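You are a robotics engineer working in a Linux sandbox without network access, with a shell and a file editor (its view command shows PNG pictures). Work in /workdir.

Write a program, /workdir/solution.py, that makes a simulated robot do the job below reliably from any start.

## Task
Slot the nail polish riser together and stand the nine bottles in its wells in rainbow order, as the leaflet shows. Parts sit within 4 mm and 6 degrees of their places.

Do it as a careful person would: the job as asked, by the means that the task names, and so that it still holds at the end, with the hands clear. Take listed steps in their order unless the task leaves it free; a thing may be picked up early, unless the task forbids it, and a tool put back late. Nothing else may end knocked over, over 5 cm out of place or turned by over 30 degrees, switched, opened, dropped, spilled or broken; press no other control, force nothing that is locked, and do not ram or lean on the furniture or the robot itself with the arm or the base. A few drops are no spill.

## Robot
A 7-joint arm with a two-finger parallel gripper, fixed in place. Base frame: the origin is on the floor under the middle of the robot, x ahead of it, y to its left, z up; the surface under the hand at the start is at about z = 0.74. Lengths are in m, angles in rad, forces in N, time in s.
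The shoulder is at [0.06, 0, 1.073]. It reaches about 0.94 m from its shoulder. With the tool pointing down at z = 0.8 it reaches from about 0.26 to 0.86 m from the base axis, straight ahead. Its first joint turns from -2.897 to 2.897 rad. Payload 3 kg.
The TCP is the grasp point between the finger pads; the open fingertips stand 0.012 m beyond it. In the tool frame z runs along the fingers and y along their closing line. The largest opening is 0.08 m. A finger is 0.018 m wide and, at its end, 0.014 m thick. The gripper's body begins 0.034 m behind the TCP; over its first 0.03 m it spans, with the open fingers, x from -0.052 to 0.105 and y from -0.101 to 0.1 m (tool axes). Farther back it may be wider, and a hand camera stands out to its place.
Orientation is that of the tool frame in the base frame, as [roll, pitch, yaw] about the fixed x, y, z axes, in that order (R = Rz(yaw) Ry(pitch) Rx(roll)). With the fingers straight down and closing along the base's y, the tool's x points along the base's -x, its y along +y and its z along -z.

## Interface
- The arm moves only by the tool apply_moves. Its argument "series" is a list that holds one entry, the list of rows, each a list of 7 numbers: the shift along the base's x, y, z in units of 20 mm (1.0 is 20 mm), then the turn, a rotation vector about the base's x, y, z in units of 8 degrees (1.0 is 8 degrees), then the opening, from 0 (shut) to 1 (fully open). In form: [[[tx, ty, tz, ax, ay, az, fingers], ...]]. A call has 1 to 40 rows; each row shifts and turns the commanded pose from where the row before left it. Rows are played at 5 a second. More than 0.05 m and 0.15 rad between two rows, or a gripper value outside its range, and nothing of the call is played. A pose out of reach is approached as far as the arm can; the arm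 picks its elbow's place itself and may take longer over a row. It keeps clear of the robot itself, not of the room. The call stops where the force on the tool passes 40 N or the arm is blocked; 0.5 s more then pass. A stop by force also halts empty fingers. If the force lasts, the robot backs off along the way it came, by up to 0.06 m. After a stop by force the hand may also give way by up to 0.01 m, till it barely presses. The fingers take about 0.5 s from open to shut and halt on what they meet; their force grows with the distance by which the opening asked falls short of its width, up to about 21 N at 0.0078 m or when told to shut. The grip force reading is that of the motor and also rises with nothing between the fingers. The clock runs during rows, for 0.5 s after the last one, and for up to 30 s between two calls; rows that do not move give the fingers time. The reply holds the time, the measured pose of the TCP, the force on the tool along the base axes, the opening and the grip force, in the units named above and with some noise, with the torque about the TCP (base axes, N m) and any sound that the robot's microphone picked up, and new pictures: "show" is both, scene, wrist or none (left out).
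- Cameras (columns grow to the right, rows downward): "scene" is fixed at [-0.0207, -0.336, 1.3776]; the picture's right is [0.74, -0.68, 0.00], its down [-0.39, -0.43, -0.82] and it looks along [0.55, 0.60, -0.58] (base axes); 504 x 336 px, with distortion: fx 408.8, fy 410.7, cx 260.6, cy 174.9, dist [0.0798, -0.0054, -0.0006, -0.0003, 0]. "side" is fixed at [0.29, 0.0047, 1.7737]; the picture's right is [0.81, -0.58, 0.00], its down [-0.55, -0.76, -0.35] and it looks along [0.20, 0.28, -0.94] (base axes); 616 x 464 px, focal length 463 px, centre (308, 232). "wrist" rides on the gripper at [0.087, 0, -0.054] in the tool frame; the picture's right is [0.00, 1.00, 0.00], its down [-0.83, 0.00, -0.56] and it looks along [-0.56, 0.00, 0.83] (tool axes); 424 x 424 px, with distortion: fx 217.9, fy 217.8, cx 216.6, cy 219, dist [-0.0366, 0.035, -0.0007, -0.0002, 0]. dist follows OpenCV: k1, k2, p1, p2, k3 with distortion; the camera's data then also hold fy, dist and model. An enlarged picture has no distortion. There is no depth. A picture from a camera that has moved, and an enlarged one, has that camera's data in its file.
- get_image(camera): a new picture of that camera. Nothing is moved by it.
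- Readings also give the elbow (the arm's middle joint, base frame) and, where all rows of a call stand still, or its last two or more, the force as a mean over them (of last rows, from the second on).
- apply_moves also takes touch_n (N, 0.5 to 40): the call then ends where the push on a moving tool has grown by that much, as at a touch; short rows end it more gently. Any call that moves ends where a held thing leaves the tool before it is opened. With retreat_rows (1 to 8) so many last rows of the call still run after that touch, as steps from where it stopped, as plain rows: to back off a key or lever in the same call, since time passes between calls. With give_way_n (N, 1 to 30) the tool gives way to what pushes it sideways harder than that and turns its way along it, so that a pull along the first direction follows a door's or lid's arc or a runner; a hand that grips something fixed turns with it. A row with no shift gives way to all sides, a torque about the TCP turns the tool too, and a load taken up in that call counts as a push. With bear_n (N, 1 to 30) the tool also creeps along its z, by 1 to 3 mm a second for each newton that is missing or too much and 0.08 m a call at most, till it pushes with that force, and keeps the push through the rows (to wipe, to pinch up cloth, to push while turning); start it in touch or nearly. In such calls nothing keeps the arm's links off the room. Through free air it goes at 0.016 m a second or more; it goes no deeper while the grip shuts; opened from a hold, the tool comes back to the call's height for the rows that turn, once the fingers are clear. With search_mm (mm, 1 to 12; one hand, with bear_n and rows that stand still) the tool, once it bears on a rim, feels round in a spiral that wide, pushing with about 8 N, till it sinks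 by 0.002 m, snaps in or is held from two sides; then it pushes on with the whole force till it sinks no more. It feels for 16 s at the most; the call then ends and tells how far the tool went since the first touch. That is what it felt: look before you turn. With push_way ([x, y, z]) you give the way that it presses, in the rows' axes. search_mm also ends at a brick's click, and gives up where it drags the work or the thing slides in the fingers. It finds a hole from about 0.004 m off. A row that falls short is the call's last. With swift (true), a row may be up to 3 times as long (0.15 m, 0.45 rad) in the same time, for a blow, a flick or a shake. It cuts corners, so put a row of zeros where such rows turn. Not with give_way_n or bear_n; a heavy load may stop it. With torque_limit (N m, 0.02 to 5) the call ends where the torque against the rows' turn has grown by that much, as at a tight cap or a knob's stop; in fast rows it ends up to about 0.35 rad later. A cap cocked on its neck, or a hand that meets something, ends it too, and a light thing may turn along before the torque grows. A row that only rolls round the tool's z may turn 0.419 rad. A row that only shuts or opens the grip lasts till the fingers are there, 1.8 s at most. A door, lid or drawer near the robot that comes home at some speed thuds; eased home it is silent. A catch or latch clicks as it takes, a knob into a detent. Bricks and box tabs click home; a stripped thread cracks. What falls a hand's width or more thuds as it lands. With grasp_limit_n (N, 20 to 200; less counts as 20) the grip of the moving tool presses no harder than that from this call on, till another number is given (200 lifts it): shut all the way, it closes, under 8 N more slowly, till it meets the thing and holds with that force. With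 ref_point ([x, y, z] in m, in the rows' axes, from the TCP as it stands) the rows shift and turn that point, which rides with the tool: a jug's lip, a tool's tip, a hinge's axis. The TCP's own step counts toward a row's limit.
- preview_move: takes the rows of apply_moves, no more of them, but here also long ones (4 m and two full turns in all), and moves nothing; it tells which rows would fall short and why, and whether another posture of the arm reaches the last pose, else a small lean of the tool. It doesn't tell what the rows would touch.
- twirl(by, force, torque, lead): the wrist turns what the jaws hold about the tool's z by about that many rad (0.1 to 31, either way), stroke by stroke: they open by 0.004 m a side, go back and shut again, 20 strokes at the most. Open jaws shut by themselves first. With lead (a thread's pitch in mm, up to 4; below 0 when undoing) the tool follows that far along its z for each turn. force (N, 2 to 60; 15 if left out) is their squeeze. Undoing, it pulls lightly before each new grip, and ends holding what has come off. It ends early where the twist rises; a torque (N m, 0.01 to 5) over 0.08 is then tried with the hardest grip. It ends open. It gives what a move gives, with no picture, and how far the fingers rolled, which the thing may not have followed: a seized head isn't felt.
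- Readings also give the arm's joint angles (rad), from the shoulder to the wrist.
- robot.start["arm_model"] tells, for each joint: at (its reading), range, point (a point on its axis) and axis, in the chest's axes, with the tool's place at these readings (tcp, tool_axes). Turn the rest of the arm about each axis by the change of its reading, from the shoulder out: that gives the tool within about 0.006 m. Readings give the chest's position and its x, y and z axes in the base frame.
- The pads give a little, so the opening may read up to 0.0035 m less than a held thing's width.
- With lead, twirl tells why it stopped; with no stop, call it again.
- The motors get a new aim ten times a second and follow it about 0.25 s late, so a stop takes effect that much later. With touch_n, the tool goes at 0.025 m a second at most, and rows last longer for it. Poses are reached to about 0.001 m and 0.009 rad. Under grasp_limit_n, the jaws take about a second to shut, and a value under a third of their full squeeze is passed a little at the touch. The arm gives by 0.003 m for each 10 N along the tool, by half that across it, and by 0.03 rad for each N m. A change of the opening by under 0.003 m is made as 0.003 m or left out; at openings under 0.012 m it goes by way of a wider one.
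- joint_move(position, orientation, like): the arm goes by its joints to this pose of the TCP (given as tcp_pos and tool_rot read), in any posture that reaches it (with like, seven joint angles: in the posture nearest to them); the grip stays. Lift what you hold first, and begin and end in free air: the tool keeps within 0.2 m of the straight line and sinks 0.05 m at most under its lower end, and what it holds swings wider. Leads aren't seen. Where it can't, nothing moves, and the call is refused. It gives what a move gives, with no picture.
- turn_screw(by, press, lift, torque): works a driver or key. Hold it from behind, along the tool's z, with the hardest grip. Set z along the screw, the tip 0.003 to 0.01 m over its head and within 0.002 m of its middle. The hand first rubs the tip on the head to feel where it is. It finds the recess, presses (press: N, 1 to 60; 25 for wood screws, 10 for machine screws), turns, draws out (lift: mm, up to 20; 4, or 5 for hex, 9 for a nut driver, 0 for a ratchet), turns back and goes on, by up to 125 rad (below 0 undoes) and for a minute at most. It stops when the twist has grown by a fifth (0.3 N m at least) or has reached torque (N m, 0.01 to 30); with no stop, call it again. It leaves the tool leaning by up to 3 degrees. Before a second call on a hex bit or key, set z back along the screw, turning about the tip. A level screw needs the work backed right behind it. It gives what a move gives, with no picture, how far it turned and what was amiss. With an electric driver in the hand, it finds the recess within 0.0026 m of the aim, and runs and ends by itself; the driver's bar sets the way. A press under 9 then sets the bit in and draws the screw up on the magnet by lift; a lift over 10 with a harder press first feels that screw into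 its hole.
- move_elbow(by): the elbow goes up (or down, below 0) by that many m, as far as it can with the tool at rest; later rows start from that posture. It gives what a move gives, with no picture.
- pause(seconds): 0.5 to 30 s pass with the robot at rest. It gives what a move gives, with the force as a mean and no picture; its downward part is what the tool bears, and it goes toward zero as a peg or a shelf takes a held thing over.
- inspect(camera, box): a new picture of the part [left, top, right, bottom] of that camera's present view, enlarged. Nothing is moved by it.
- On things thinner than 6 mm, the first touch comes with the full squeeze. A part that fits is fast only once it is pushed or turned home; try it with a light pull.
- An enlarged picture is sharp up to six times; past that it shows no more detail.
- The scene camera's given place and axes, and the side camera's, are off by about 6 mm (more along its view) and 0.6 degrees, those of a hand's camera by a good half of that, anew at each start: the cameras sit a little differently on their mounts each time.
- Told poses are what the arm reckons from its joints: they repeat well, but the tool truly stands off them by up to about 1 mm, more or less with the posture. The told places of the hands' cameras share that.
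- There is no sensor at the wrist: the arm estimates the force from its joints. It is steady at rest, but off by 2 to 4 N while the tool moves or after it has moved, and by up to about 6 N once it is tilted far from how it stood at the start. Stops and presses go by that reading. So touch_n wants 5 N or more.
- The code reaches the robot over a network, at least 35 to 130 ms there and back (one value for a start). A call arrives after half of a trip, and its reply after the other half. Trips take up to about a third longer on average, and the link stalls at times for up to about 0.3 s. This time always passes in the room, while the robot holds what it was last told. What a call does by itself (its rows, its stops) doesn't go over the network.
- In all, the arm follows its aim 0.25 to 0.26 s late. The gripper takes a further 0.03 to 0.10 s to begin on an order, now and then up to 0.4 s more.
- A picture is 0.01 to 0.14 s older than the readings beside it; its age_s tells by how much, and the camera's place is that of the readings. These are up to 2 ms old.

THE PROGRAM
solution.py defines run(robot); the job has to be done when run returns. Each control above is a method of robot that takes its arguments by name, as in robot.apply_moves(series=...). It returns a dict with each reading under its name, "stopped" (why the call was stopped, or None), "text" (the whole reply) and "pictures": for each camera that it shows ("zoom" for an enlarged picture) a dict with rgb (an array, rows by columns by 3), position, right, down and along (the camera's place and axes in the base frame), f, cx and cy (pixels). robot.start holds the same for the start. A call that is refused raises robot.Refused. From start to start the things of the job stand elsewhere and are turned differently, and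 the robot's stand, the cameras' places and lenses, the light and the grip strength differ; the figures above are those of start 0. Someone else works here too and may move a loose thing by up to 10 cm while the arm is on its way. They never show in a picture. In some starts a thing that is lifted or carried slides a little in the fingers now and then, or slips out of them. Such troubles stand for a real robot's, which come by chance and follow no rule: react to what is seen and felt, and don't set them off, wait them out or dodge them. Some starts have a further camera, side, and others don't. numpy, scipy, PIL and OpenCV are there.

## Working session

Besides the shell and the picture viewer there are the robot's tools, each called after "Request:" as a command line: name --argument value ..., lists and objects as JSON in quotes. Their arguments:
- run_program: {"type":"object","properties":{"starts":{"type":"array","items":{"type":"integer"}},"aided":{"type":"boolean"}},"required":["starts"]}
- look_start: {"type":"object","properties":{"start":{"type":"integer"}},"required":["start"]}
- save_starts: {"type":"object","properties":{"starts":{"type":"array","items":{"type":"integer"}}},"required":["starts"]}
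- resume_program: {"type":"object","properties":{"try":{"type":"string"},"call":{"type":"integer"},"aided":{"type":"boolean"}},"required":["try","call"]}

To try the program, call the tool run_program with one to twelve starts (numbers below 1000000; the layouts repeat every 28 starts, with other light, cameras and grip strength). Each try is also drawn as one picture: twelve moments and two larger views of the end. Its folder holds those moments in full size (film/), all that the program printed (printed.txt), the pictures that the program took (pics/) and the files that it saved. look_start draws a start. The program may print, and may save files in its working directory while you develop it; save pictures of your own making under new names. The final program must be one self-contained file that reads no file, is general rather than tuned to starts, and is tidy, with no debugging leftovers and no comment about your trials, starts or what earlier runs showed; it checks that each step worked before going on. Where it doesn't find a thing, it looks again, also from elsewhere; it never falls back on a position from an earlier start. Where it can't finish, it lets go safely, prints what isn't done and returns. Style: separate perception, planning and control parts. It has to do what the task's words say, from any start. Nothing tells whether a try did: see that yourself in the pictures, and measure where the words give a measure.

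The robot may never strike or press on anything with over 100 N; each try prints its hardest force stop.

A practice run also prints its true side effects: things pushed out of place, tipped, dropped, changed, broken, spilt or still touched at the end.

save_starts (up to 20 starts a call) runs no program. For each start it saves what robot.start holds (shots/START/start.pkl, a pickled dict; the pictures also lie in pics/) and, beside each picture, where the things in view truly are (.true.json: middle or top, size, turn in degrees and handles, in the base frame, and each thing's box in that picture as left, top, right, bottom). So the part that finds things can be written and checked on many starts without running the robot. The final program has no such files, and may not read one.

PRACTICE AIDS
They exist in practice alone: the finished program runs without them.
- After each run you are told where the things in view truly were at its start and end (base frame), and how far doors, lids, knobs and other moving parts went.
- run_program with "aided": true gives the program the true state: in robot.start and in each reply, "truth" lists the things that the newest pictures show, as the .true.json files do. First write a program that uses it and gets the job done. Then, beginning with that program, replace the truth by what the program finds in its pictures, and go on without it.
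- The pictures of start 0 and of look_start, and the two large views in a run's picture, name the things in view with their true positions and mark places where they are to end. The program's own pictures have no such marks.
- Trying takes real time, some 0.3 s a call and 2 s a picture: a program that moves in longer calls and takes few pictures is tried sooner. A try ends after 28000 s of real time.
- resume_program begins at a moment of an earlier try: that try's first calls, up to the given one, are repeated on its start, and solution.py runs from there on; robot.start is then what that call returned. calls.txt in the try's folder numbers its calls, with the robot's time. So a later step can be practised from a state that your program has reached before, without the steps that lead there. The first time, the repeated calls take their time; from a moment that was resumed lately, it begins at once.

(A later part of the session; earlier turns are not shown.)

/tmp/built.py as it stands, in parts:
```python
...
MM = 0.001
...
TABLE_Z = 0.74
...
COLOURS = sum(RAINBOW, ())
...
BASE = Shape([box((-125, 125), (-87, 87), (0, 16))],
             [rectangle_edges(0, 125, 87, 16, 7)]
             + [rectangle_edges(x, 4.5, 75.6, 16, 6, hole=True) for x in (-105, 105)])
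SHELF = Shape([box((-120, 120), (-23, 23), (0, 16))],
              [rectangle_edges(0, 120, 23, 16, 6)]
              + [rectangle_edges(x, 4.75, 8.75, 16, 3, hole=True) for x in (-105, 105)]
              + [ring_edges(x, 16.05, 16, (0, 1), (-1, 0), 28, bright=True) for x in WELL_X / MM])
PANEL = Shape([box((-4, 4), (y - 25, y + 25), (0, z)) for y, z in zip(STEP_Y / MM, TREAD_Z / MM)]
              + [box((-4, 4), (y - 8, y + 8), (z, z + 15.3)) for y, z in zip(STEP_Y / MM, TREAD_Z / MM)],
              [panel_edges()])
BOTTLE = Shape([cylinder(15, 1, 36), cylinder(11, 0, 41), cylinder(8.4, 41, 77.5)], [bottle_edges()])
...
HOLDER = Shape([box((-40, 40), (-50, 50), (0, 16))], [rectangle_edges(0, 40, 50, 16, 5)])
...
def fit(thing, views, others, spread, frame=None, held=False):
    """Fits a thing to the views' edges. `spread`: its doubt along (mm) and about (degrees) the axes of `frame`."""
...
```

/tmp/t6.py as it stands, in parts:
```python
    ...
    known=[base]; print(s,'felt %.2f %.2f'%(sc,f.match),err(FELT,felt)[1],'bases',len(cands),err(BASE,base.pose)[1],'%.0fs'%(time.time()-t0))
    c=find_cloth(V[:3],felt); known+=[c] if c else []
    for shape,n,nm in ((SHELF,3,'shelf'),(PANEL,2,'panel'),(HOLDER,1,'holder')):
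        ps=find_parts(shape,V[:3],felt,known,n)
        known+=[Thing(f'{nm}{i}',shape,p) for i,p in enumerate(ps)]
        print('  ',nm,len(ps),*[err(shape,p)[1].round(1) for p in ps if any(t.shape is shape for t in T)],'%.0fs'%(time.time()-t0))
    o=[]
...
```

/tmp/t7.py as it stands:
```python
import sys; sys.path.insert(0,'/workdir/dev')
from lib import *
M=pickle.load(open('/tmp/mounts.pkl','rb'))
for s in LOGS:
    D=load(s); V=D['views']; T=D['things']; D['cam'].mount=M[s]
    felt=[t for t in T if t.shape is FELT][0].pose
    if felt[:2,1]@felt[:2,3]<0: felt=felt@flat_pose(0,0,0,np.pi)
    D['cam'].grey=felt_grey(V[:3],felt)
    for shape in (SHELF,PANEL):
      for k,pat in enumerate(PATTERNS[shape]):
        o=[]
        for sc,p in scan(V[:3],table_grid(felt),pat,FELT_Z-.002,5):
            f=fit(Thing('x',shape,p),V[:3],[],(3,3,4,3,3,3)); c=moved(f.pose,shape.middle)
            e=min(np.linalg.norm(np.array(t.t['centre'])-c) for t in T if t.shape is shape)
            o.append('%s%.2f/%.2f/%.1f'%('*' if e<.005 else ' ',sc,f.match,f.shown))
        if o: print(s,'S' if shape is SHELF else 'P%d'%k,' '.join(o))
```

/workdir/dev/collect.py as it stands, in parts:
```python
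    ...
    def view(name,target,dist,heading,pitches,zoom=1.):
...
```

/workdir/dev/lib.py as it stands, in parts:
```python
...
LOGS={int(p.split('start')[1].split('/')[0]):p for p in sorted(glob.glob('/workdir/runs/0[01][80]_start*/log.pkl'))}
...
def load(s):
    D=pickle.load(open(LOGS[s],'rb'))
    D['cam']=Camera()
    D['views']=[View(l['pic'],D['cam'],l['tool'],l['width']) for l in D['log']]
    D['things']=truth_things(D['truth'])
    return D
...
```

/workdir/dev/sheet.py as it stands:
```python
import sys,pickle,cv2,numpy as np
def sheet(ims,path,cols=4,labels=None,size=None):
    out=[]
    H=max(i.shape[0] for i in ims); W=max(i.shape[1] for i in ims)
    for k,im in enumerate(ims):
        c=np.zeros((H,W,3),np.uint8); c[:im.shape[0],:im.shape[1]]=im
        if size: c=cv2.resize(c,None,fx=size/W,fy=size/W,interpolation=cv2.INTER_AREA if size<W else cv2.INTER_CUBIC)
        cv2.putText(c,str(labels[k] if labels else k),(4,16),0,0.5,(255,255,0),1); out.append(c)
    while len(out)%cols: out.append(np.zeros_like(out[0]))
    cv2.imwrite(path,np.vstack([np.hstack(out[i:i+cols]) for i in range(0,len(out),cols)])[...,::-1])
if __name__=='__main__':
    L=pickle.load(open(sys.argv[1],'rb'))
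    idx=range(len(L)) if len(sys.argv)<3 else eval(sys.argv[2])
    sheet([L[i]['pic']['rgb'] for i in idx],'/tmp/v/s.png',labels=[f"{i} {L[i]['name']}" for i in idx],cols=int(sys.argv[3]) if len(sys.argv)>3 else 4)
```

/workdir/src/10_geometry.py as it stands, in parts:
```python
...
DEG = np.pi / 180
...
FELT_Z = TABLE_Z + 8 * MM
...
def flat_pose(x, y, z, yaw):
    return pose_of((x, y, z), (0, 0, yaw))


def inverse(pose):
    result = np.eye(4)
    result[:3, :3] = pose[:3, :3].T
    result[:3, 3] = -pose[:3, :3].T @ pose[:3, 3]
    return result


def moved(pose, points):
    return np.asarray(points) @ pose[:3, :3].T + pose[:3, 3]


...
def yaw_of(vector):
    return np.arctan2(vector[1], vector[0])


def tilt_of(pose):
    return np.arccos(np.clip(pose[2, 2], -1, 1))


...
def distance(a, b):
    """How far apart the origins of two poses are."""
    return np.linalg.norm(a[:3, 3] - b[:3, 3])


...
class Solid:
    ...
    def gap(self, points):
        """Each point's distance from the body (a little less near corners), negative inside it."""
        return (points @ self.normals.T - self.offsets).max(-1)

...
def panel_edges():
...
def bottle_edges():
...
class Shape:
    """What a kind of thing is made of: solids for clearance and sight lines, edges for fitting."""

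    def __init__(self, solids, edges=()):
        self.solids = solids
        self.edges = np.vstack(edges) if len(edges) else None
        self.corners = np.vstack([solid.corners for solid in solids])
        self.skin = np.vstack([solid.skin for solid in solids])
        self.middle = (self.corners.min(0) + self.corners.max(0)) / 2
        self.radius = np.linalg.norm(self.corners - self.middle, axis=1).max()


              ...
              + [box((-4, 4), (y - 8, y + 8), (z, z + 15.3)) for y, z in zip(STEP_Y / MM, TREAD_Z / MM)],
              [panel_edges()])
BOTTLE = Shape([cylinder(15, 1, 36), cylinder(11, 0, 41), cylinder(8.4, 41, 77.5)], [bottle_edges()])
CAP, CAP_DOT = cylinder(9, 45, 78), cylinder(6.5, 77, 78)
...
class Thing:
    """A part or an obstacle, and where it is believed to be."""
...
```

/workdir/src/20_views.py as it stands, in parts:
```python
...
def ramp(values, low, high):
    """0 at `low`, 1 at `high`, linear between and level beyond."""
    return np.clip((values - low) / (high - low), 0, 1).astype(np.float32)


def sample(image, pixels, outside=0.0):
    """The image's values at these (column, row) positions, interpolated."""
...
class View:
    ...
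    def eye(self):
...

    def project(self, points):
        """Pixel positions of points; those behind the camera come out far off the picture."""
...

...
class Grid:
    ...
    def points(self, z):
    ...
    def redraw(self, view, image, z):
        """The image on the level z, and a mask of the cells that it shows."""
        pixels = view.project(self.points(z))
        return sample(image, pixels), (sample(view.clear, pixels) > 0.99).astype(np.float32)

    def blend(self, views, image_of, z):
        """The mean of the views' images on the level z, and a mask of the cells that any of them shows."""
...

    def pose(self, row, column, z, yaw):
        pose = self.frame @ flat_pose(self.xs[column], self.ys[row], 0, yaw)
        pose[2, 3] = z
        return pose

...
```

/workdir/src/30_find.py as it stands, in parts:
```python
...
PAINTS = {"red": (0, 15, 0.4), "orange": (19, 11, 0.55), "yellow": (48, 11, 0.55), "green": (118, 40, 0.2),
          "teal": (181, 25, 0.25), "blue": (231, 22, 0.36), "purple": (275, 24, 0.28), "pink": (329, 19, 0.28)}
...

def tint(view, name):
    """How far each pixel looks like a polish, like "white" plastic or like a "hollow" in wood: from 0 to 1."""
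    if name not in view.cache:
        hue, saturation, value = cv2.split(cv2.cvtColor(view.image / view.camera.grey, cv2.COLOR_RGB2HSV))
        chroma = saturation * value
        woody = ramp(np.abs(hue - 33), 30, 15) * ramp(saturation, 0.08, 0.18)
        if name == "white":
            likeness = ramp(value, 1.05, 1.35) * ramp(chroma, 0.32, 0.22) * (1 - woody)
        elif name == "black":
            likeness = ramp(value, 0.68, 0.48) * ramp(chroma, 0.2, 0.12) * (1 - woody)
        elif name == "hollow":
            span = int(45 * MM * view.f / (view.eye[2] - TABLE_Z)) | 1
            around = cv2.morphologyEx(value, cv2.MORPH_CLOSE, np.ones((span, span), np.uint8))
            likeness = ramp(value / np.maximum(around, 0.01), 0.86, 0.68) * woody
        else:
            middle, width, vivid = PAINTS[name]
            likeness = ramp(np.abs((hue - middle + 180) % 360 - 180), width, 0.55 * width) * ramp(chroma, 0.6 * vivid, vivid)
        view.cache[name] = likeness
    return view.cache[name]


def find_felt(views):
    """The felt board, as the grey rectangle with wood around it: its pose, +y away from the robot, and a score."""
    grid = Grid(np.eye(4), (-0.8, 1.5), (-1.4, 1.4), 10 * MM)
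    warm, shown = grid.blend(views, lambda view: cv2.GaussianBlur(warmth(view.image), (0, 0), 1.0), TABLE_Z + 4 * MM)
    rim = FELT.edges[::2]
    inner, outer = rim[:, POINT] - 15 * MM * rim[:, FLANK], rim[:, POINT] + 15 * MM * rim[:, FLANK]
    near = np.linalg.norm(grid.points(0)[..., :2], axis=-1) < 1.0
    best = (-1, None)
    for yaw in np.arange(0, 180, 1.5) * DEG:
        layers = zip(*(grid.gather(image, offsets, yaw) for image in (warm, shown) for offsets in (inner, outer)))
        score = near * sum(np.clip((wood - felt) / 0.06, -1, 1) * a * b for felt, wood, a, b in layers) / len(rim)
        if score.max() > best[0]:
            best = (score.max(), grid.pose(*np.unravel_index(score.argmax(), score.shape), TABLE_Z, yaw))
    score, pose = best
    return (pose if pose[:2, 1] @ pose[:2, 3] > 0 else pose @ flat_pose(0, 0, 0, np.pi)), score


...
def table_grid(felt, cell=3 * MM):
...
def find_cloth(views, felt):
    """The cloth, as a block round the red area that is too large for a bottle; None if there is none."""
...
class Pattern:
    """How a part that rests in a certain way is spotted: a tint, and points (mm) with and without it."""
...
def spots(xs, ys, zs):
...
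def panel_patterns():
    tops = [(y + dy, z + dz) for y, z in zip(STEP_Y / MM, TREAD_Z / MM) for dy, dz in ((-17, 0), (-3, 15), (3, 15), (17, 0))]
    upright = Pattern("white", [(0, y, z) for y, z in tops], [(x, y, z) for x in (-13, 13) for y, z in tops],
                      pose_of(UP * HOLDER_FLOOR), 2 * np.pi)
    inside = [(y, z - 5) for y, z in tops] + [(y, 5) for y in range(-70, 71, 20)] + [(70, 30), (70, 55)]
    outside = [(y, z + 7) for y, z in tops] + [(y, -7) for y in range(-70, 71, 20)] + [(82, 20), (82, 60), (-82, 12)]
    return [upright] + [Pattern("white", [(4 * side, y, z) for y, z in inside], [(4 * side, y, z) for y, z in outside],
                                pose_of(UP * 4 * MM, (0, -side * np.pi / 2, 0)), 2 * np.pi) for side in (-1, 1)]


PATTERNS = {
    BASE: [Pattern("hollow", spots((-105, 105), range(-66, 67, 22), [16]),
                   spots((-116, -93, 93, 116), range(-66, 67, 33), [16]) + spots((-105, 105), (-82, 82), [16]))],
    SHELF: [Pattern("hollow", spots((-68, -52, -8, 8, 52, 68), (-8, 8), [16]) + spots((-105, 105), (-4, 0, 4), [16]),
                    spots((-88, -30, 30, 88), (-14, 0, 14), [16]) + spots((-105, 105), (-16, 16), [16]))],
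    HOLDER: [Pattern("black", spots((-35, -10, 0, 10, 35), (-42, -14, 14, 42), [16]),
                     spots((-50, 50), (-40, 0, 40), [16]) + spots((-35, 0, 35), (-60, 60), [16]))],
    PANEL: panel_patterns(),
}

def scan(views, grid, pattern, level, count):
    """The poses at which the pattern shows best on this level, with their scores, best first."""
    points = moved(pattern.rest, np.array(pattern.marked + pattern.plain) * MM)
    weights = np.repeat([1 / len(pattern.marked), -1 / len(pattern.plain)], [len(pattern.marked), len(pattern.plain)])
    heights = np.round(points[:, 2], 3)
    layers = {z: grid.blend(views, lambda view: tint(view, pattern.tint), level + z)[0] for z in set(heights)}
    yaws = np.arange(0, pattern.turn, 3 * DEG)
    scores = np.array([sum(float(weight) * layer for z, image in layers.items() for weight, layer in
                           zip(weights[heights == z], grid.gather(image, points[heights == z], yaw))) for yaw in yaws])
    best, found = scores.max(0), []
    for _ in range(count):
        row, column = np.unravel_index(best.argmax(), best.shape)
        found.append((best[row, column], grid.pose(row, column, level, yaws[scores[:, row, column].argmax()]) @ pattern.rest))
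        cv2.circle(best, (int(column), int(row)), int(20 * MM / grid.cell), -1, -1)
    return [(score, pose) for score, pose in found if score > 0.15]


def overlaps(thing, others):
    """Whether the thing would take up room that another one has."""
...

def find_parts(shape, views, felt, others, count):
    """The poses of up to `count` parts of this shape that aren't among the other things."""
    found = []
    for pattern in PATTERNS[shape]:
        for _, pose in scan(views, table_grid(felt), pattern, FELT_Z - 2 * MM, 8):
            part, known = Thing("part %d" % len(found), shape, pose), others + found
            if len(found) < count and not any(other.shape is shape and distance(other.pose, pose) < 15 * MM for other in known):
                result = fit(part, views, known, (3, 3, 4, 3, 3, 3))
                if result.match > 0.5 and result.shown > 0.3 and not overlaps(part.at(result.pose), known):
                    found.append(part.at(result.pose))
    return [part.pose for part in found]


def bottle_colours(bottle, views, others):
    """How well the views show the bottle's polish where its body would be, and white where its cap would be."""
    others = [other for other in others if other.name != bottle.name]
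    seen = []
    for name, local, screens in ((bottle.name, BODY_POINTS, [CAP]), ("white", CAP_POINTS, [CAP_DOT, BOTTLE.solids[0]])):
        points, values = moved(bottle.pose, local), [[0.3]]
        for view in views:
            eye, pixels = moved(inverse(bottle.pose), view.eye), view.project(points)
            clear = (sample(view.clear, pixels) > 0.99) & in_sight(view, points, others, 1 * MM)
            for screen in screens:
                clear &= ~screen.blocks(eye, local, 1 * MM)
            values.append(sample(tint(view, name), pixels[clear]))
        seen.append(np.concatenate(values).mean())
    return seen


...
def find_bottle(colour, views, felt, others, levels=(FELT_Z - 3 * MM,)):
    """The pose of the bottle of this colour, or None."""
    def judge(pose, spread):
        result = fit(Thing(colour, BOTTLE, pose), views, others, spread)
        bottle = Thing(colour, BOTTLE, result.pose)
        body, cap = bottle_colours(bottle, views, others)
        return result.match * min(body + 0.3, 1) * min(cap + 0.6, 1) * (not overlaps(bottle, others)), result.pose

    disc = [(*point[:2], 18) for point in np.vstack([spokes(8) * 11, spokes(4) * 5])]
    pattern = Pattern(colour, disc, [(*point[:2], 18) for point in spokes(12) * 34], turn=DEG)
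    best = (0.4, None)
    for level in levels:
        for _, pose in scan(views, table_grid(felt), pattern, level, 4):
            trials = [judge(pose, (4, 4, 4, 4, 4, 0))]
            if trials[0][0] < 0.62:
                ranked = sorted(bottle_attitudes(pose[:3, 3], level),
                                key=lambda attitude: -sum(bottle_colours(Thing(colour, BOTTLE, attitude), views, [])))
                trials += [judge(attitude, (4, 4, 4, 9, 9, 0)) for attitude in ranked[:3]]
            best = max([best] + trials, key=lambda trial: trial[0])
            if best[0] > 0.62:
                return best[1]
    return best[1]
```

```bash
cd /workdir && python - <<'E'
s=open('src/20_views.py').read()
s=s.replace('''    def pose(self, row, column, z, yaw):''','''    def agree(self, views, image_of, z):
        """The least of the views' images on the level z; less again where only one of several shows the cell."""
        images, masks = np.array([self.redraw(view, image_of(view), z) for view in views]).swapaxes(0, 1)
        return np.where(masks > 0, images, 1).min(0) * np.minimum(masks.sum(0) / min(len(views), 1.5), 1)

    def pose(self, row, column, z, yaw):''')
open('src/20_views.py','w').write(s)
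s=open('src/30_find.py').read()
s=s.replace('''    layers = {z: grid.blend(views, lambda view: tint(view, pattern.tint), level + z)[0] for z in set(heights)}
''','''    merge = grid.agree if pattern.tint == "white" else lambda *arguments: grid.blend(*arguments)[0]
    layers = {z: merge(views, lambda view: tint(view, pattern.tint), level + z) for z in set(heights)}
''')
s=s.replace('''    HOLDER: [Pattern("black", spots((-35, -10, 0, 10, 35), (-42, -14, 14, 42), [16]),
                     spots((-50, 50), (-40, 0, 40), [16]) + spots((-35, 0, 35), (-60, 60), [16]))],
''','')
open('src/30_find.py','w').write(s)
E
sed -i 's/for shape in (SHELF,PANEL)/for shape in (PANEL,)/; s/if o: print/if o and (k==0 or s<8): print/' /tmp/t7.py; python /tmp/t7.py
```

```text
0 P0 *0.72/0.68/0.9 *0.58/0.69/0.9  0.57/0.11/0.9  0.56/0.10/1.0  0.55/0.08/0.9
0 P1  0.44/0.42/1.0  0.34/0.26/0.9  0.31/0.39/1.0  0.31/0.27/0.9  0.29/0.25/1.0
0 P2  0.38/0.44/1.0  0.36/0.26/1.0  0.33/0.35/1.0  0.30/0.35/1.0  0.29/0.20/1.0
14 P0  0.64/0.10/0.9  0.61/0.12/0.9  0.61/0.48/0.7  0.59/0.11/0.9  0.56/0.43/0.6
17 P0 *0.81/0.70/0.9 *0.59/0.69/0.9  0.58/0.06/1.0  0.58/0.12/0.9  0.57/0.08/1.0
18 P0 *0.86/0.77/0.9 *0.73/0.76/0.9  0.60/0.10/0.9  0.60/0.07/1.0  0.58/0.09/0.9
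13 P0 *0.70/0.75/0.9  0.58/0.10/0.9  0.57/0.14/0.9  0.57/0.10/0.9  0.57/0.12/0.9
21 P0 *0.88/0.70/0.9 *0.71/0.68/0.9  0.65/0.08/0.9  0.62/0.11/0.9  0.57/0.07/0.8
22 P0 *0.89/0.70/1.0 *0.73/0.70/0.9  0.60/0.53/0.9  0.59/0.08/1.0  0.56/0.11/1.0
24 P0 *0.75/0.70/0.9  0.54/0.50/0.9 *0.53/0.70/0.9  0.53/0.10/1.0  0.53/0.20/1.0
27 P0 *0.70/0.74/0.9  0.58/0.13/0.9  0.58/0.15/0.9  0.57/0.16/0.9  0.56/0.47/0.9
4 P0  0.72/0.46/0.9  0.72/0.46/0.9  0.72/0.44/1.0 *0.70/0.66/0.9  0.69/0.45/1.0
4 P1  0.38/0.46/1.0  0.37/0.32/1.0  0.37/0.52/1.0  0.36/0.44/1.0  0.36/0.42/1.0
4 P2  0.37/0.48/1.0  0.37/0.41/1.0  0.36/0.40/1.0  0.36/0.47/0.9  0.35/0.47/1.0
7 P0 *0.82/0.75/0.9 *0.66/0.74/0.9  0.56/0.08/0.9  0.49/0.13/1.0  0.49/0.44/0.9
7 P1  0.25/0.22/1.0  0.25/0.20/0.9  0.24/0.23/0.9  0.24/0.37/1.0  0.24/0.23/0.9
7 P2  0.28/0.24/0.9  0.27/0.20/0.9  0.27/0.17/0.9  0.25/0.23/1.0  0.25/0.38/0.8
70 P0 *0.90/0.81/0.9 *0.74/0.78/1.0  0.47/0.48/0.9  0.46/0.09/0.8  0.45/0.13/0.9
```

```bash
cd /workdir && python - <<'E'
s=open('src/30_find.py').read()
a=s.index('def tint'); b=s.index('def find_felt')
s=s[:a]+'''def tint(view, name):
    """How far each pixel looks like a polish, "white" plastic, a white "ridge" or a "hollow" in wood: 0 to 1."""
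    def surroundings(image, operation, span):
        size = int(span * view.f / (view.eye[2] - TABLE_Z)) | 1
        return np.maximum(cv2.morphologyEx(image, operation, np.ones((size, size), np.uint8)), 0.01)

    if name not in view.cache:
        hue, saturation, value = cv2.split(cv2.cvtColor(view.image / view.camera.grey, cv2.COLOR_RGB2HSV))
        chroma = saturation * value
        woody = ramp(np.abs(hue - 33), 30, 15) * ramp(saturation, 0.08, 0.18)
        if name == "white":
            likeness = ramp(value, 1.05, 1.35) * ramp(chroma, 0.32, 0.22) * (1 - woody)
        elif name == "ridge":
            likeness = tint(view, "white") * ramp(value / surroundings(value, cv2.MORPH_OPEN, 20 * MM), 1.1, 1.3)
        elif name == "hollow":
            likeness = woody * ramp(value / surroundings(value, cv2.MORPH_CLOSE, 45 * MM), 0.86, 0.68)
        elif name == "black":
            likeness = ramp(value, 0.68, 0.48) * ramp(chroma, 0.2, 0.12) * (1 - woody)
        else:
            middle, width, vivid = PAINTS[name]
            likeness = ramp(np.abs((hue - middle + 180) % 360 - 180), width, 0.55 * width)
            likeness *= ramp(chroma, 0.6 * vivid, vivid)
        view.cache[name] = likeness
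    return view.cache[name]


'''+s[b:]
s=s.replace('upright = Pattern("white",','upright = Pattern("ridge",')
s=s.replace('''    merge = grid.agree if pattern.tint == "white" else lambda *arguments: grid.blend(*arguments)[0]
    layers = {z: merge(views, lambda view: tint(view, pattern.tint), level + z) for z in set(heights)}
''','''    layers = {z: grid.blend(views, lambda view: tint(view, pattern.tint), level + z)[0] for z in set(heights)}
''')
open('src/30_find.py','w').write(s)
s=open('src/20_views.py').read()
a=s.index('    def agree'); b=s.index('    def pose(self, row')
open('src/20_views.py','w').write(s[:a]+s[b:])
E
sed -i 's/if o and (k==0 or s<8)/if o and k==0/' /tmp/t7.py; python /tmp/t7.py
```

```text
0 P0 *0.88/0.68/0.9 *0.83/0.69/0.9  0.75/0.52/0.9  0.66/0.48/0.9  0.56/0.29/0.9
14 P0  0.97/0.50/0.6  0.94/0.48/0.6  0.87/0.37/0.6  0.78/0.61/0.7 *0.77/0.76/0.9
17 P0 *0.99/0.69/0.9 *0.98/0.70/0.9  0.82/0.47/0.9  0.67/0.46/1.0  0.66/0.42/0.9
18 P0 *0.96/0.76/0.9 *0.95/0.77/0.9  0.87/0.42/0.9  0.66/0.54/0.9  0.66/0.42/0.9
13 P0 *0.84/0.74/0.9 *0.80/0.75/0.9  0.70/0.45/0.9  0.66/0.52/0.9  0.61/0.49/0.9
21 P0 *1.00/0.69/0.9 *0.98/0.70/0.9  0.89/0.46/0.9  0.74/0.42/0.9  0.72/0.36/0.9
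22 P0 *0.89/0.70/0.9 *0.88/0.70/1.0  0.60/0.32/0.9  0.60/0.42/0.9  0.55/0.52/0.9
24 P0 *0.84/0.70/0.9 *0.81/0.69/0.9  0.69/0.54/0.9  0.67/0.48/0.9  0.60/0.58/0.9
27 P0 *0.94/0.78/0.9 *0.87/0.74/0.9  0.77/0.60/0.9  0.69/0.50/0.9  0.68/0.52/0.9
4 P0 *0.87/0.68/0.9 *0.87/0.66/0.9  0.81/0.43/0.9  0.67/0.38/0.9  0.60/0.55/0.8
7 P0 *0.99/0.74/0.9 *0.96/0.75/0.9  0.80/0.54/0.9  0.72/0.45/0.9  0.72/0.43/0.9
70 P0 *1.00/0.78/1.0 *0.98/0.81/0.9  0.76/0.37/0.9  0.76/0.49/0.9  0.65/0.52/0.9
```

```bash
cd /workdir && python - <<'E'
s=open('src/20_views.py').read()
s=s.replace('''        """The image on the level z, and a mask of the cells that it shows."""
        pixels = view.project(self.points(z))
        return sample(image, pixels), (sample(view.clear, pixels) > 0.99).astype(np.float32)
''','''        """The image on the level z, and a mask of the cells that it shows with the raster's area behind them."""
        pixels = view.project(self.points(z))
        eye, stretch = moved(inverse(self.frame), view.eye), (view.eye[2] - TABLE_Z) / max(view.eye[2] - z, MM)
        within = [np.abs(e + (ticks - e) * stretch - ticks.mean()) <= np.ptp(ticks) / 2
                  for e, ticks in zip(eye, (self.xs, self.ys))]
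        shown = (sample(view.clear, pixels) > 0.99) & np.outer(within[1], within[0])
        return sample(image, pixels), shown.astype(np.float32)
''')
open('src/20_views.py','w').write(s)
s=open('src/30_find.py').read()
a=s.index('def find_parts'); b=s.index('def bottle_colours')
s=s[:a]+'''def find_parts(shape, views, felt, others, count, levels=(FELT_Z - 2 * MM,)):
    """The poses of up to `count` parts of this shape that aren't among the other things."""
    def is_new(pose, things):
        return not any(thing.shape is shape and distance(thing.pose, pose) < 15 * MM for thing in things)

    candidates, found = [], []
    for pattern, level in itertools.product(PATTERNS[shape], levels):
        for score, pose in scan(views, table_grid(felt), pattern, level, 10):
            if score > 0.5 and is_new(pose, others):
                result = fit(Thing("part", shape, pose), views, others, (3, 3, 4, 3, 3, 3))
                if result.match > shape.match and result.shown > 0.3:
                    candidates.append((score * result.match, result.pose))
    for _, pose in sorted(candidates, key=lambda candidate: -candidate[0]):
        part = Thing("part %d" % len(found), shape, pose)
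        if len(found) < count and is_new(pose, others + found) and not overlaps(part, others + found):
            found.append(part)
    return [part.pose for part in found]


'''+s[b:]
open('src/30_find.py','w').write(s)
s=open('src/10_geometry.py').read()
s=s.replace('''    """What a kind of thing is made of: solids for clearance and sight lines, edges for fitting."""

    def __init__(self, solids, edges=()):
        self.solids = solids
''','''    """A kind of thing: solids for clearance and sight lines, edges for fitting, and the `match` a true fit has."""

    def __init__(self, solids, edges=(), match=0.7):
        self.solids, self.match = solids, match
''')
s=s.replace("[panel_edges()])","[panel_edges()], 0.55)").replace("[bottle_edges()])","[bottle_edges()], 0.5)")
open('src/10_geometry.py','w').write(s)
E
sed -i "s/,(HOLDER,1,'holder')//" /tmp/t6.py; python /tmp/t6.py
```

```text
0 felt 0.73 0.69 [-2.53 -2.34  0.  ] bases 3 [-0.43 -0.26 -1.09] 6s
   shelf 3 [-0.5 -0.9 -1.2] [-0.3 -0.9 -1.6] [-0.8 -0.8 -1.6] 7s
   panel 2 [-1.5 -0.7 -1.5] [-1.6 -0.1  0.7] 9s
   red 1.0 0.9 t0/0 | ora 1.5 0.7 t0/0 | yel 0.8 0.8 t0/0 | gre 1.6 1.2 t1/0 | tea 0.6 0.5 t1/0 | blu 0.6 0.7 t0/0 | pur 0.7 0.8 t0/0 | pin 0.2 0.8 t0/0 | bla 2.0 1.6 t1/0 15s
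14 felt 0.59 0.69 [-2.25 -2.57  0.  ] bases 3 [-0.3   0.29 -1.51] 5s
   shelf 3 [-0.3 -0.2 -2.2] [-0.4 -0.1 -2.3] [-0.6 -0.2 -1.8] 7s
   panel 2 [-0.2 -0.5 -2.2] [-1.  0.  0.] 9s
   red 0.1 -0.5 t0/0 | ora 0.6 -0.4 t0/0 | yel 0.4 -0.7 t0/0 | gre 0.2 -0.5 t0/0 | tea 0.2 -1.2 t9/9 | blu 0.3 -0.9 t41/41 | pur 0.6 -1.0 t1/0 | pin 1.0 -0.4 t0/0 | bla 0.6 -0.3 t1/0 13s
17 felt 0.71 0.78 [-2.79  0.88  0.  ] bases 3 [-0.51  0.2  -0.24] 5s
   shelf 3 [-1.1 -0.7 -0.9] [-1.3  0.3 -0.4] [-0.7 -0.2 -0.5] 7s
   panel 2 [-1.9 -0.4 -1.9] [-1.8 -0.5 -2.3] 8s
   red 782.5 -19.0 t105/0 | ora 1.1 0.7 t1/0 | yel 0.9 0.5 t0/0 | gre 0.8 0.9 t0/0 | tea 1.1 -0.4 t0/0 | blu 1.1 0.8 t0/0 | pur 1.3 0.1 t1/0 | pin 0.4 0.2 t90/90 | bla 1.0 1.2 t1/0 13s
18 felt 0.68 0.72 [0.34 2.81 0.  ] bases 3 [-0.13 -0.54  0.16] 7s
   shelf 3 [ 0.3 -0.3 -1.2] [-0.2 -1.  -0.2] [-0.4 -1.3  0.1] 8s
   panel 2 [-1.2 -1.  -1.4] [-1.2 -0.7 -0.1] 10s
   red 0.4 -0.4 t0/0 | ora 1.1 0.2 t0/0 | yel 1.0 0.4 t0/0 | gre 0.6 -0.5 t0/0 | tea 0.2 -0.1 t1/0 | blu 0.8 -0.1 t0/0 | pur 0.5 -0.3 t0/0 | pin 0.9 0.4 t0/0 | bla 0.2 0.6 t1/0 14s
13 felt 0.81 0.74 [-0.44 -1.98  0.  ] bases 3 [ 0.01  0.25 -1.68] 6s
   shelf 3 [ 0.2 -0.1 -1.3] [-0.8  0.4 -1.8] [-0.4  1.  -1.6] 8s
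   panel 2 [ 1.6  0.4 -5.1] [ 0.1  0.3 -2.1] 9s
   red 0.5 -2.4 t0/0 | ora 0.9 -1.2 t1/0 | yel 1.1 -1.4 t0/0 | gre 0.7 -1.6 t0/0 | tea 1.0 -1.6 t0/0 | blu 0.8 -1.5 t0/0 | pur 0.3 -1.7 t0/0 | pin 0.5 -1.7 t0/0 | black MISSING 15s
21 felt 0.77 0.70 [-0.97  0.14  0.  ] bases 3 [ 0.41 -0.12  0.2 ] 6s
   shelf 3 [ 0.6 -0.8  0.5] [ 0.6 -0.8  0.6] [ 0.4 -0.6  0.6] 8s
   panel 2 [ 0.  -0.8 -1.6] [-0.5 -0.2  0.7] 10s
   red 0.4 1.3 t1/0 | ora 0.4 0.9 t0/0 | yel 0.5 1.3 t0/0 | gre 0.6 1.1 t0/0 | tea 0.3 1.5 t1/0 | blu 0.7 1.0 t0/0 | pur 0.3 0.9 t0/0 | pin 0.5 0.8 t0/0 | black MISSING 17s
22 felt 0.68 0.62 [-1.8  2.5  0. ] bases 2 [ 0.04 -0.27 -0.37] 5s
   shelf 3 [-0.2 -0.8 -0.2] [ 0.1 -0.6 -1.1] [-0.3 -0.4 -0.4] 6s
   panel 2 [-0.1 -1.4 -1.9] [-0.2 -1.3 -1.6] 7s
   red 1.2 -0.1 t0/0 | ora 0.8 0.9 t0/0 | yel 0.8 -0.3 t0/0 | gre 1.0 1.3 t1/0 | tea 0.7 0.1 t1/0 | blu 0.6 0.6 t0/0 | pur 0.9 -0.9 t88/90 | pin 0.6 0.9 t0/0 | black MISSING 17s
24 felt 0.70 0.75 [-1.55 -0.79  0.  ] bases 3 [-0.46  0.28  0.45] 7s
   shelf 3 [-0.5 -0.   0.1] [-0.6 -0.1  0.3] [-0.8  0.1 -0.1] 9s
   panel 2 [-0.6  0.2 -0.2] [-0.5  0.4  0.5] 11s
   red 0.6 0.2 t0/0 | ora 0.3 0.5 t0/0 | yel 0.4 0.2 t0/0 | gre 0.4 0.6 t0/0 | tea 0.3 0.9 t1/0 | blu 0.9 0.4 t1/0 | pur 0.4 0.1 t1/0 | pin 0.5 0.5 t0/0 | bla 0.1 0.8 t1/0 15s
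27 felt 0.71 0.84 [ 0.32 -2.71  0.  ] bases 3 [-0.02 -0.54 -0.11] 7s
   shelf 3 [ 0.7 -1.5  0.2] [ 0.5 -1.6 -0.2] [ 0.9 -0.5  0.4] 9s
   panel 2 [ 1.5 -1.3 -1.8] [-0.1 -2.   0.4] 11s
   red 0.3 0.1 t0/0 | ora 0.6 0.4 t0/0 | yel 1.0 0.6 t0/0 | gre 1.0 0.5 t0/0 | tea 0.8 0.3 t0/0 | blu 1.1 0.3 t0/0 | pur 0.8 0.6 t1/0 | pin 1.2 0.8 t0/0 | bla 0.8 0.6 t1/0 16s
4 felt 0.64 0.57 [0.56 5.   0.  ] bases 3 [ 0.24  0.05 -1.69] 8s
   shelf 2 [-1.1 -0.7 -0. ] [ 0.4 -0.5 -1.4] 10s
   panel 2 [-0.3  0.4 -0.4] [ 0.3 -0.4 -2.7] 13s
   red 0.4 -2.2 t2/0 | ora 0.1 -0.8 t0/0 | yel 1.1 -1.2 t89/90 | gre 0.1 -0.6 t1/0 | tea 0.4 -0.3 t1/0 | blu 0.1 -0.2 t1/0 | pur 0.5 -0.7 t0/0 | pin 0.3 -0.7 t0/0 | bla 0.1 -0.6 t1/0 22s
7 felt 0.60 0.70 [-1.91 -1.34  0.  ] bases 3 [-0.45  0.51 -0.65] 7s
   shelf 3 [-0.6  0.  -0.7] [-0.7 -0.  -0.9] [-0.6  0.1 -0.7] 9s
   panel 2 [-0.3 -0.1 -1.4] [ 0.1 -0.2 -1.6] 11s
   red 0.4 0.5 t0/0 | ora 0.5 0.2 t0/0 | yel 0.6 0.2 t0/0 | gre 0.3 0.3 t0/0 | tea 0.7 0.6 t1/0 | blu 0.5 0.4 t0/0 | pur 0.9 0.1 t0/0 | pin 0.5 0.7 t0/0 | bla 0.7 0.6 t1/0 16s
70 felt 0.57 0.70 [-1.53 -2.6   0.  ] bases 3 [-0.58 -0.67 -0.73] 6s
   shelf 3 [-0.1 -1.1 -0.6] [-0.1 -1.3 -0.9] [-0.1 -1.  -0.2] 8s
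   panel 2 [-1.5 -1.3 -1.4] [-1.6 -1.2 -1.2] 10s
   red MISSING | ora 1.8 0.3 t0/0 | yel 1.1 0.4 t0/0 | gre 1.4 0.3 t0/0 | tea 0.6 0.2 t10/9 | blu 1.0 0.5 t41/41 | pur 1.5 0.2 t1/0 | pin 1.2 0.7 t0/0 | bla 1.7 0.3 t0/0 17s
[(array([-0.66, -0.15,  0.  ]), array([-0.45,  0.07,  0.07])), (array([-0.66, -0.15,  0.  ]), array([-0.46,  0.07,  0.07])), (array([-0.63, -0.12,  0.  ]), array([-0.46,  0.07,  0.07]))]
```

```bash
cd /workdir && python - <<'E'
s=open('src/30_find.py').read()
s=s.replace('''def scan(views, grid, pattern, level, count):
    """The poses at which the pattern shows best on this level, with their scores, best first."""''','''def scan(views, grid, pattern, level, count, taken=()):
    """The poses on this level, outside the things `taken`, at which the pattern shows best; with their scores."""''')
s=s.replace('''    best, found = scores.max(0), []
''','''    best, found = scores.max(0), []
    promising = best > 0.15
    best[promising] *= room_at(grid.points(level + heights.mean())[promising], taken) > 9 * MM
''')
s=s.replace("scan(views, table_grid(felt), pattern, level, 4)","scan(views, table_grid(felt), pattern, level, 5, others)")
s=s.replace('''    best = (0.4, None)
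''','''    others = [other for other in others if other.name != colour]
    best = (0.4, None)
''')
s=s.replace('''def bottle_colours(''','''def holder_under(panels):
    """The pose of the holder, if these two panels stand in it; else None."""
    first, second = panels
    offset = inverse(first) @ second
    if np.abs(np.abs(offset[:3, 3]) - (48 * MM, 0, 0)).max() > 10 * MM or max(tilt_of(first), tilt_of(second)) > 8 * DEG:
        return None
    middle = moved(first, (offset[0, 3] / 2, 10 * MM, 0))
    return flat_pose(middle[0], middle[1], FELT_Z, yaw_of(first[:3, 0]))


def bottle_colours(''')
open('src/30_find.py','w').write(s)
s=open('src/10_geometry.py').read()
s+='''

def room_at(points, things):
    """Each point's distance from the nearest of these things."""
    room = np.full(np.shape(points)[:-1], np.inf)
    for thing in things:
        local = moved(inverse(thing.pose), points)
        for solid in thing.shape.solids:
            room = np.minimum(room, solid.gap(local))
    return room
'''
open('src/10_geometry.py','w').write(s)
s=open('/tmp/t6.py').read()
s=s.replace("c=find_cloth(V[:3],felt); known+=[c] if c else []","c=find_cloth(V[:3],felt)")
s=s.replace("    o=[]\n","    known+=[c,Thing('holder',HOLDER,holder_under(ps))]; o=[]\n")
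s=s.replace("        print('  ',nm","        if len(ps)!=n: print('  ',nm")
open('/tmp/t6.py','w').write(s)
E
python /tmp/t6.py | grep -v felt
```

```text
   red 1.0 0.9 t0/0 | ora 1.5 0.7 t0/0 | yel 0.8 0.8 t0/0 | gre 1.6 1.2 t1/0 | tea 0.6 0.5 t1/0 | blu 0.6 0.7 t0/0 | pur 0.7 0.8 t0/0 | pin 0.2 0.8 t0/0 | bla 2.0 1.6 t1/0 21s
   red 0.1 -0.5 t0/0 | ora 0.6 -0.4 t0/0 | yel 0.4 -0.7 t0/0 | gre 0.2 -0.5 t0/0 | tea 0.2 -1.2 t9/9 | blu 0.3 -0.9 t41/41 | pur 0.6 -1.0 t1/0 | pin 1.0 -0.4 t0/0 | bla 0.6 -0.3 t1/0 15s
   red 782.5 -19.0 t105/0 | ora 1.1 0.7 t1/0 | yel 0.9 0.5 t0/0 | gre 0.8 0.9 t0/0 | tea 1.1 -0.4 t0/0 | blu 1.1 0.8 t0/0 | pur 1.3 0.1 t1/0 | pin 0.4 0.2 t90/90 | bla 1.0 1.2 t1/0 16s
   red 0.4 -0.4 t0/0 | ora 1.1 0.2 t0/0 | yel 1.0 0.4 t0/0 | gre 0.6 -0.5 t0/0 | tea 0.2 -0.1 t1/0 | blu 0.8 -0.1 t0/0 | pur 0.5 -0.3 t0/0 | pin 0.9 0.4 t0/0 | bla 0.2 0.6 t1/0 14s
   red 0.5 -2.4 t0/0 | ora 0.9 -1.2 t1/0 | yel 1.1 -1.4 t0/0 | gre 0.7 -1.6 t0/0 | tea 1.0 -1.6 t0/0 | blu 0.8 -1.5 t0/0 | pur 0.3 -1.7 t0/0 | pin 0.5 -1.7 t0/0 | bla 195.5 0.4 t8/0 17s
   red 0.4 1.3 t1/0 | ora 0.4 0.9 t0/0 | yel 0.5 1.3 t0/0 | gre 0.6 1.1 t0/0 | tea 0.3 1.5 t1/0 | blu 0.7 1.0 t0/0 | pur 0.3 0.9 t0/0 | pin 0.5 0.8 t0/0 | bla 0.6 1.5 t0/0 22s
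   red 1.2 -0.1 t0/0 | ora 0.8 0.9 t0/0 | yel 0.8 -0.3 t0/0 | gre 1.0 1.3 t1/0 | tea 0.7 0.1 t1/0 | blu 0.6 0.6 t0/0 | pur 0.9 -0.9 t88/90 | pin 0.6 0.9 t0/0 | bla 188.6 5.6 t30/0 21s
   red 0.6 0.2 t0/0 | ora 0.3 0.5 t0/0 | yel 0.4 0.2 t0/0 | gre 0.4 0.6 t0/0 | tea 0.3 0.9 t1/0 | blu 0.9 0.4 t1/0 | pur 0.4 0.1 t1/0 | pin 0.5 0.5 t0/0 | bla 0.1 0.8 t1/0 14s
   red 0.3 0.1 t0/0 | ora 0.6 0.4 t0/0 | yel 1.0 0.6 t0/0 | gre 1.0 0.5 t0/0 | tea 0.8 0.3 t0/0 | blu 1.1 0.3 t0/0 | pur 0.8 0.6 t1/0 | pin 1.2 0.8 t0/0 | bla 0.8 0.6 t1/0 14s
   red 0.4 -2.2 t2/0 | ora 0.1 -0.8 t0/0 | yel 1.1 -1.2 t89/90 | gre 0.1 -0.6 t1/0 | tea 0.4 -0.3 t1/0 | blu 0.1 -0.2 t1/0 | pur 0.5 -0.7 t0/0 | pin 0.3 -0.7 t0/0 | bla 0.1 -0.6 t1/0 22s
   red 0.4 0.5 t0/0 | ora 0.5 0.2 t0/0 | yel 0.6 0.2 t0/0 | gre 0.3 0.3 t0/0 | tea 0.7 0.6 t1/0 | blu 0.5 0.4 t0/0 | pur 0.9 0.1 t0/0 | pin 0.5 0.7 t0/0 | bla 0.7 0.6 t1/0 15s
   red 1.2 0.3 t0/0 | ora 1.8 0.3 t0/0 | yel 1.1 0.4 t0/0 | gre 1.4 0.3 t0/0 | tea 0.6 0.2 t10/9 | blu 1.0 0.5 t41/41 | pur 1.5 0.2 t1/0 | pin 1.2 0.7 t0/0 | bla 1.7 0.3 t0/0 15s
[(array([-0.66, -0.15,  0.  ]), array([-0.45,  0.07,  0.07])), (array([-0.66, -0.15,  0.  ]), array([-0.46,  0.07,  0.07])), (array([-0.63, -0.12,  0.  ]), array([-0.46,  0.07,  0.07]))]
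```

```bash
cd /workdir && cat >> dev/lib.py <<'E'
def world(s):
    D=load(s); w=pickle.load(open('/tmp/worlds.pkl','rb'))[s]; D['cam'].mount,D['cam'].grey=w['cam']; D['felt']=w['felt']
    D['known']=[Thing(n,BOTTLE if n in COLOURS else dict(base=BASE,shel=SHELF,pane=PANEL,hold=HOLDER)[n[:4]],p) for n,p in w['things']]
    return D
E
cat > /tmp/t8.py <<'E'
import sys; sys.path.insert(0,'/workdir/dev')
from lib import *
R={};ims=[]
for s in LOGS:
    D=world(s); V=D['views'][:3]+D['views'][8:10]; K=D['known']
    for b in K:
        if b.shape is not BOTTLE: continue
        ok=min(np.linalg.norm(np.array(t.t['centre'])-b.middle) for t in D['things'])<.005
        f=fit(b,V,K,(1,1,1,1,1,0)); r=[f.match,*bottle_colours(b,V,K)]
        if ok: R.setdefault(b.name,[]).append(r)
        else: print('false',s,b.name,np.array(r))
    if s in (13,22,17):
        for v in (V[2] if s!=22 else V[0],V[4]):
            ims+=[v.rgb,(np.dstack([tint(v,'red'),tint(v,'white'),tint(v,'black')])*255).astype(np.uint8)]
for k,v in R.items(): print(k,np.min(v,0),np.median(v,0))
sheet(ims,'/tmp/v/s.png',cols=4)
E
python /tmp/t8.py
```

```text
false 17 red [0.7  0.93 0.3 ]
false 13 black [0.87 0.54 0.3 ]
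false 22 black [0.72 0.65 0.3 ]
red [0.69 0.83 0.75] [0.78 0.91 0.9 ]
orange [0.76 0.86 0.81] [0.82 0.91 0.9 ]
yellow [0.68 0.94 0.79] [0.83 0.97 0.88]
green [0.65 0.92 0.77] [0.76 0.96 0.92]
teal [0.66 0.88 0.74] [0.76 0.98 0.89]
blue [0.67 0.89 0.78] [0.76 0.96 0.85]
purple [0.7  0.84 0.78] [0.77 0.9  0.89]
pink [0.76 0.72 0.77] [0.83 0.92 0.9 ]
black [0.65 0.37 0.86] [0.74 0.66 0.93]
```

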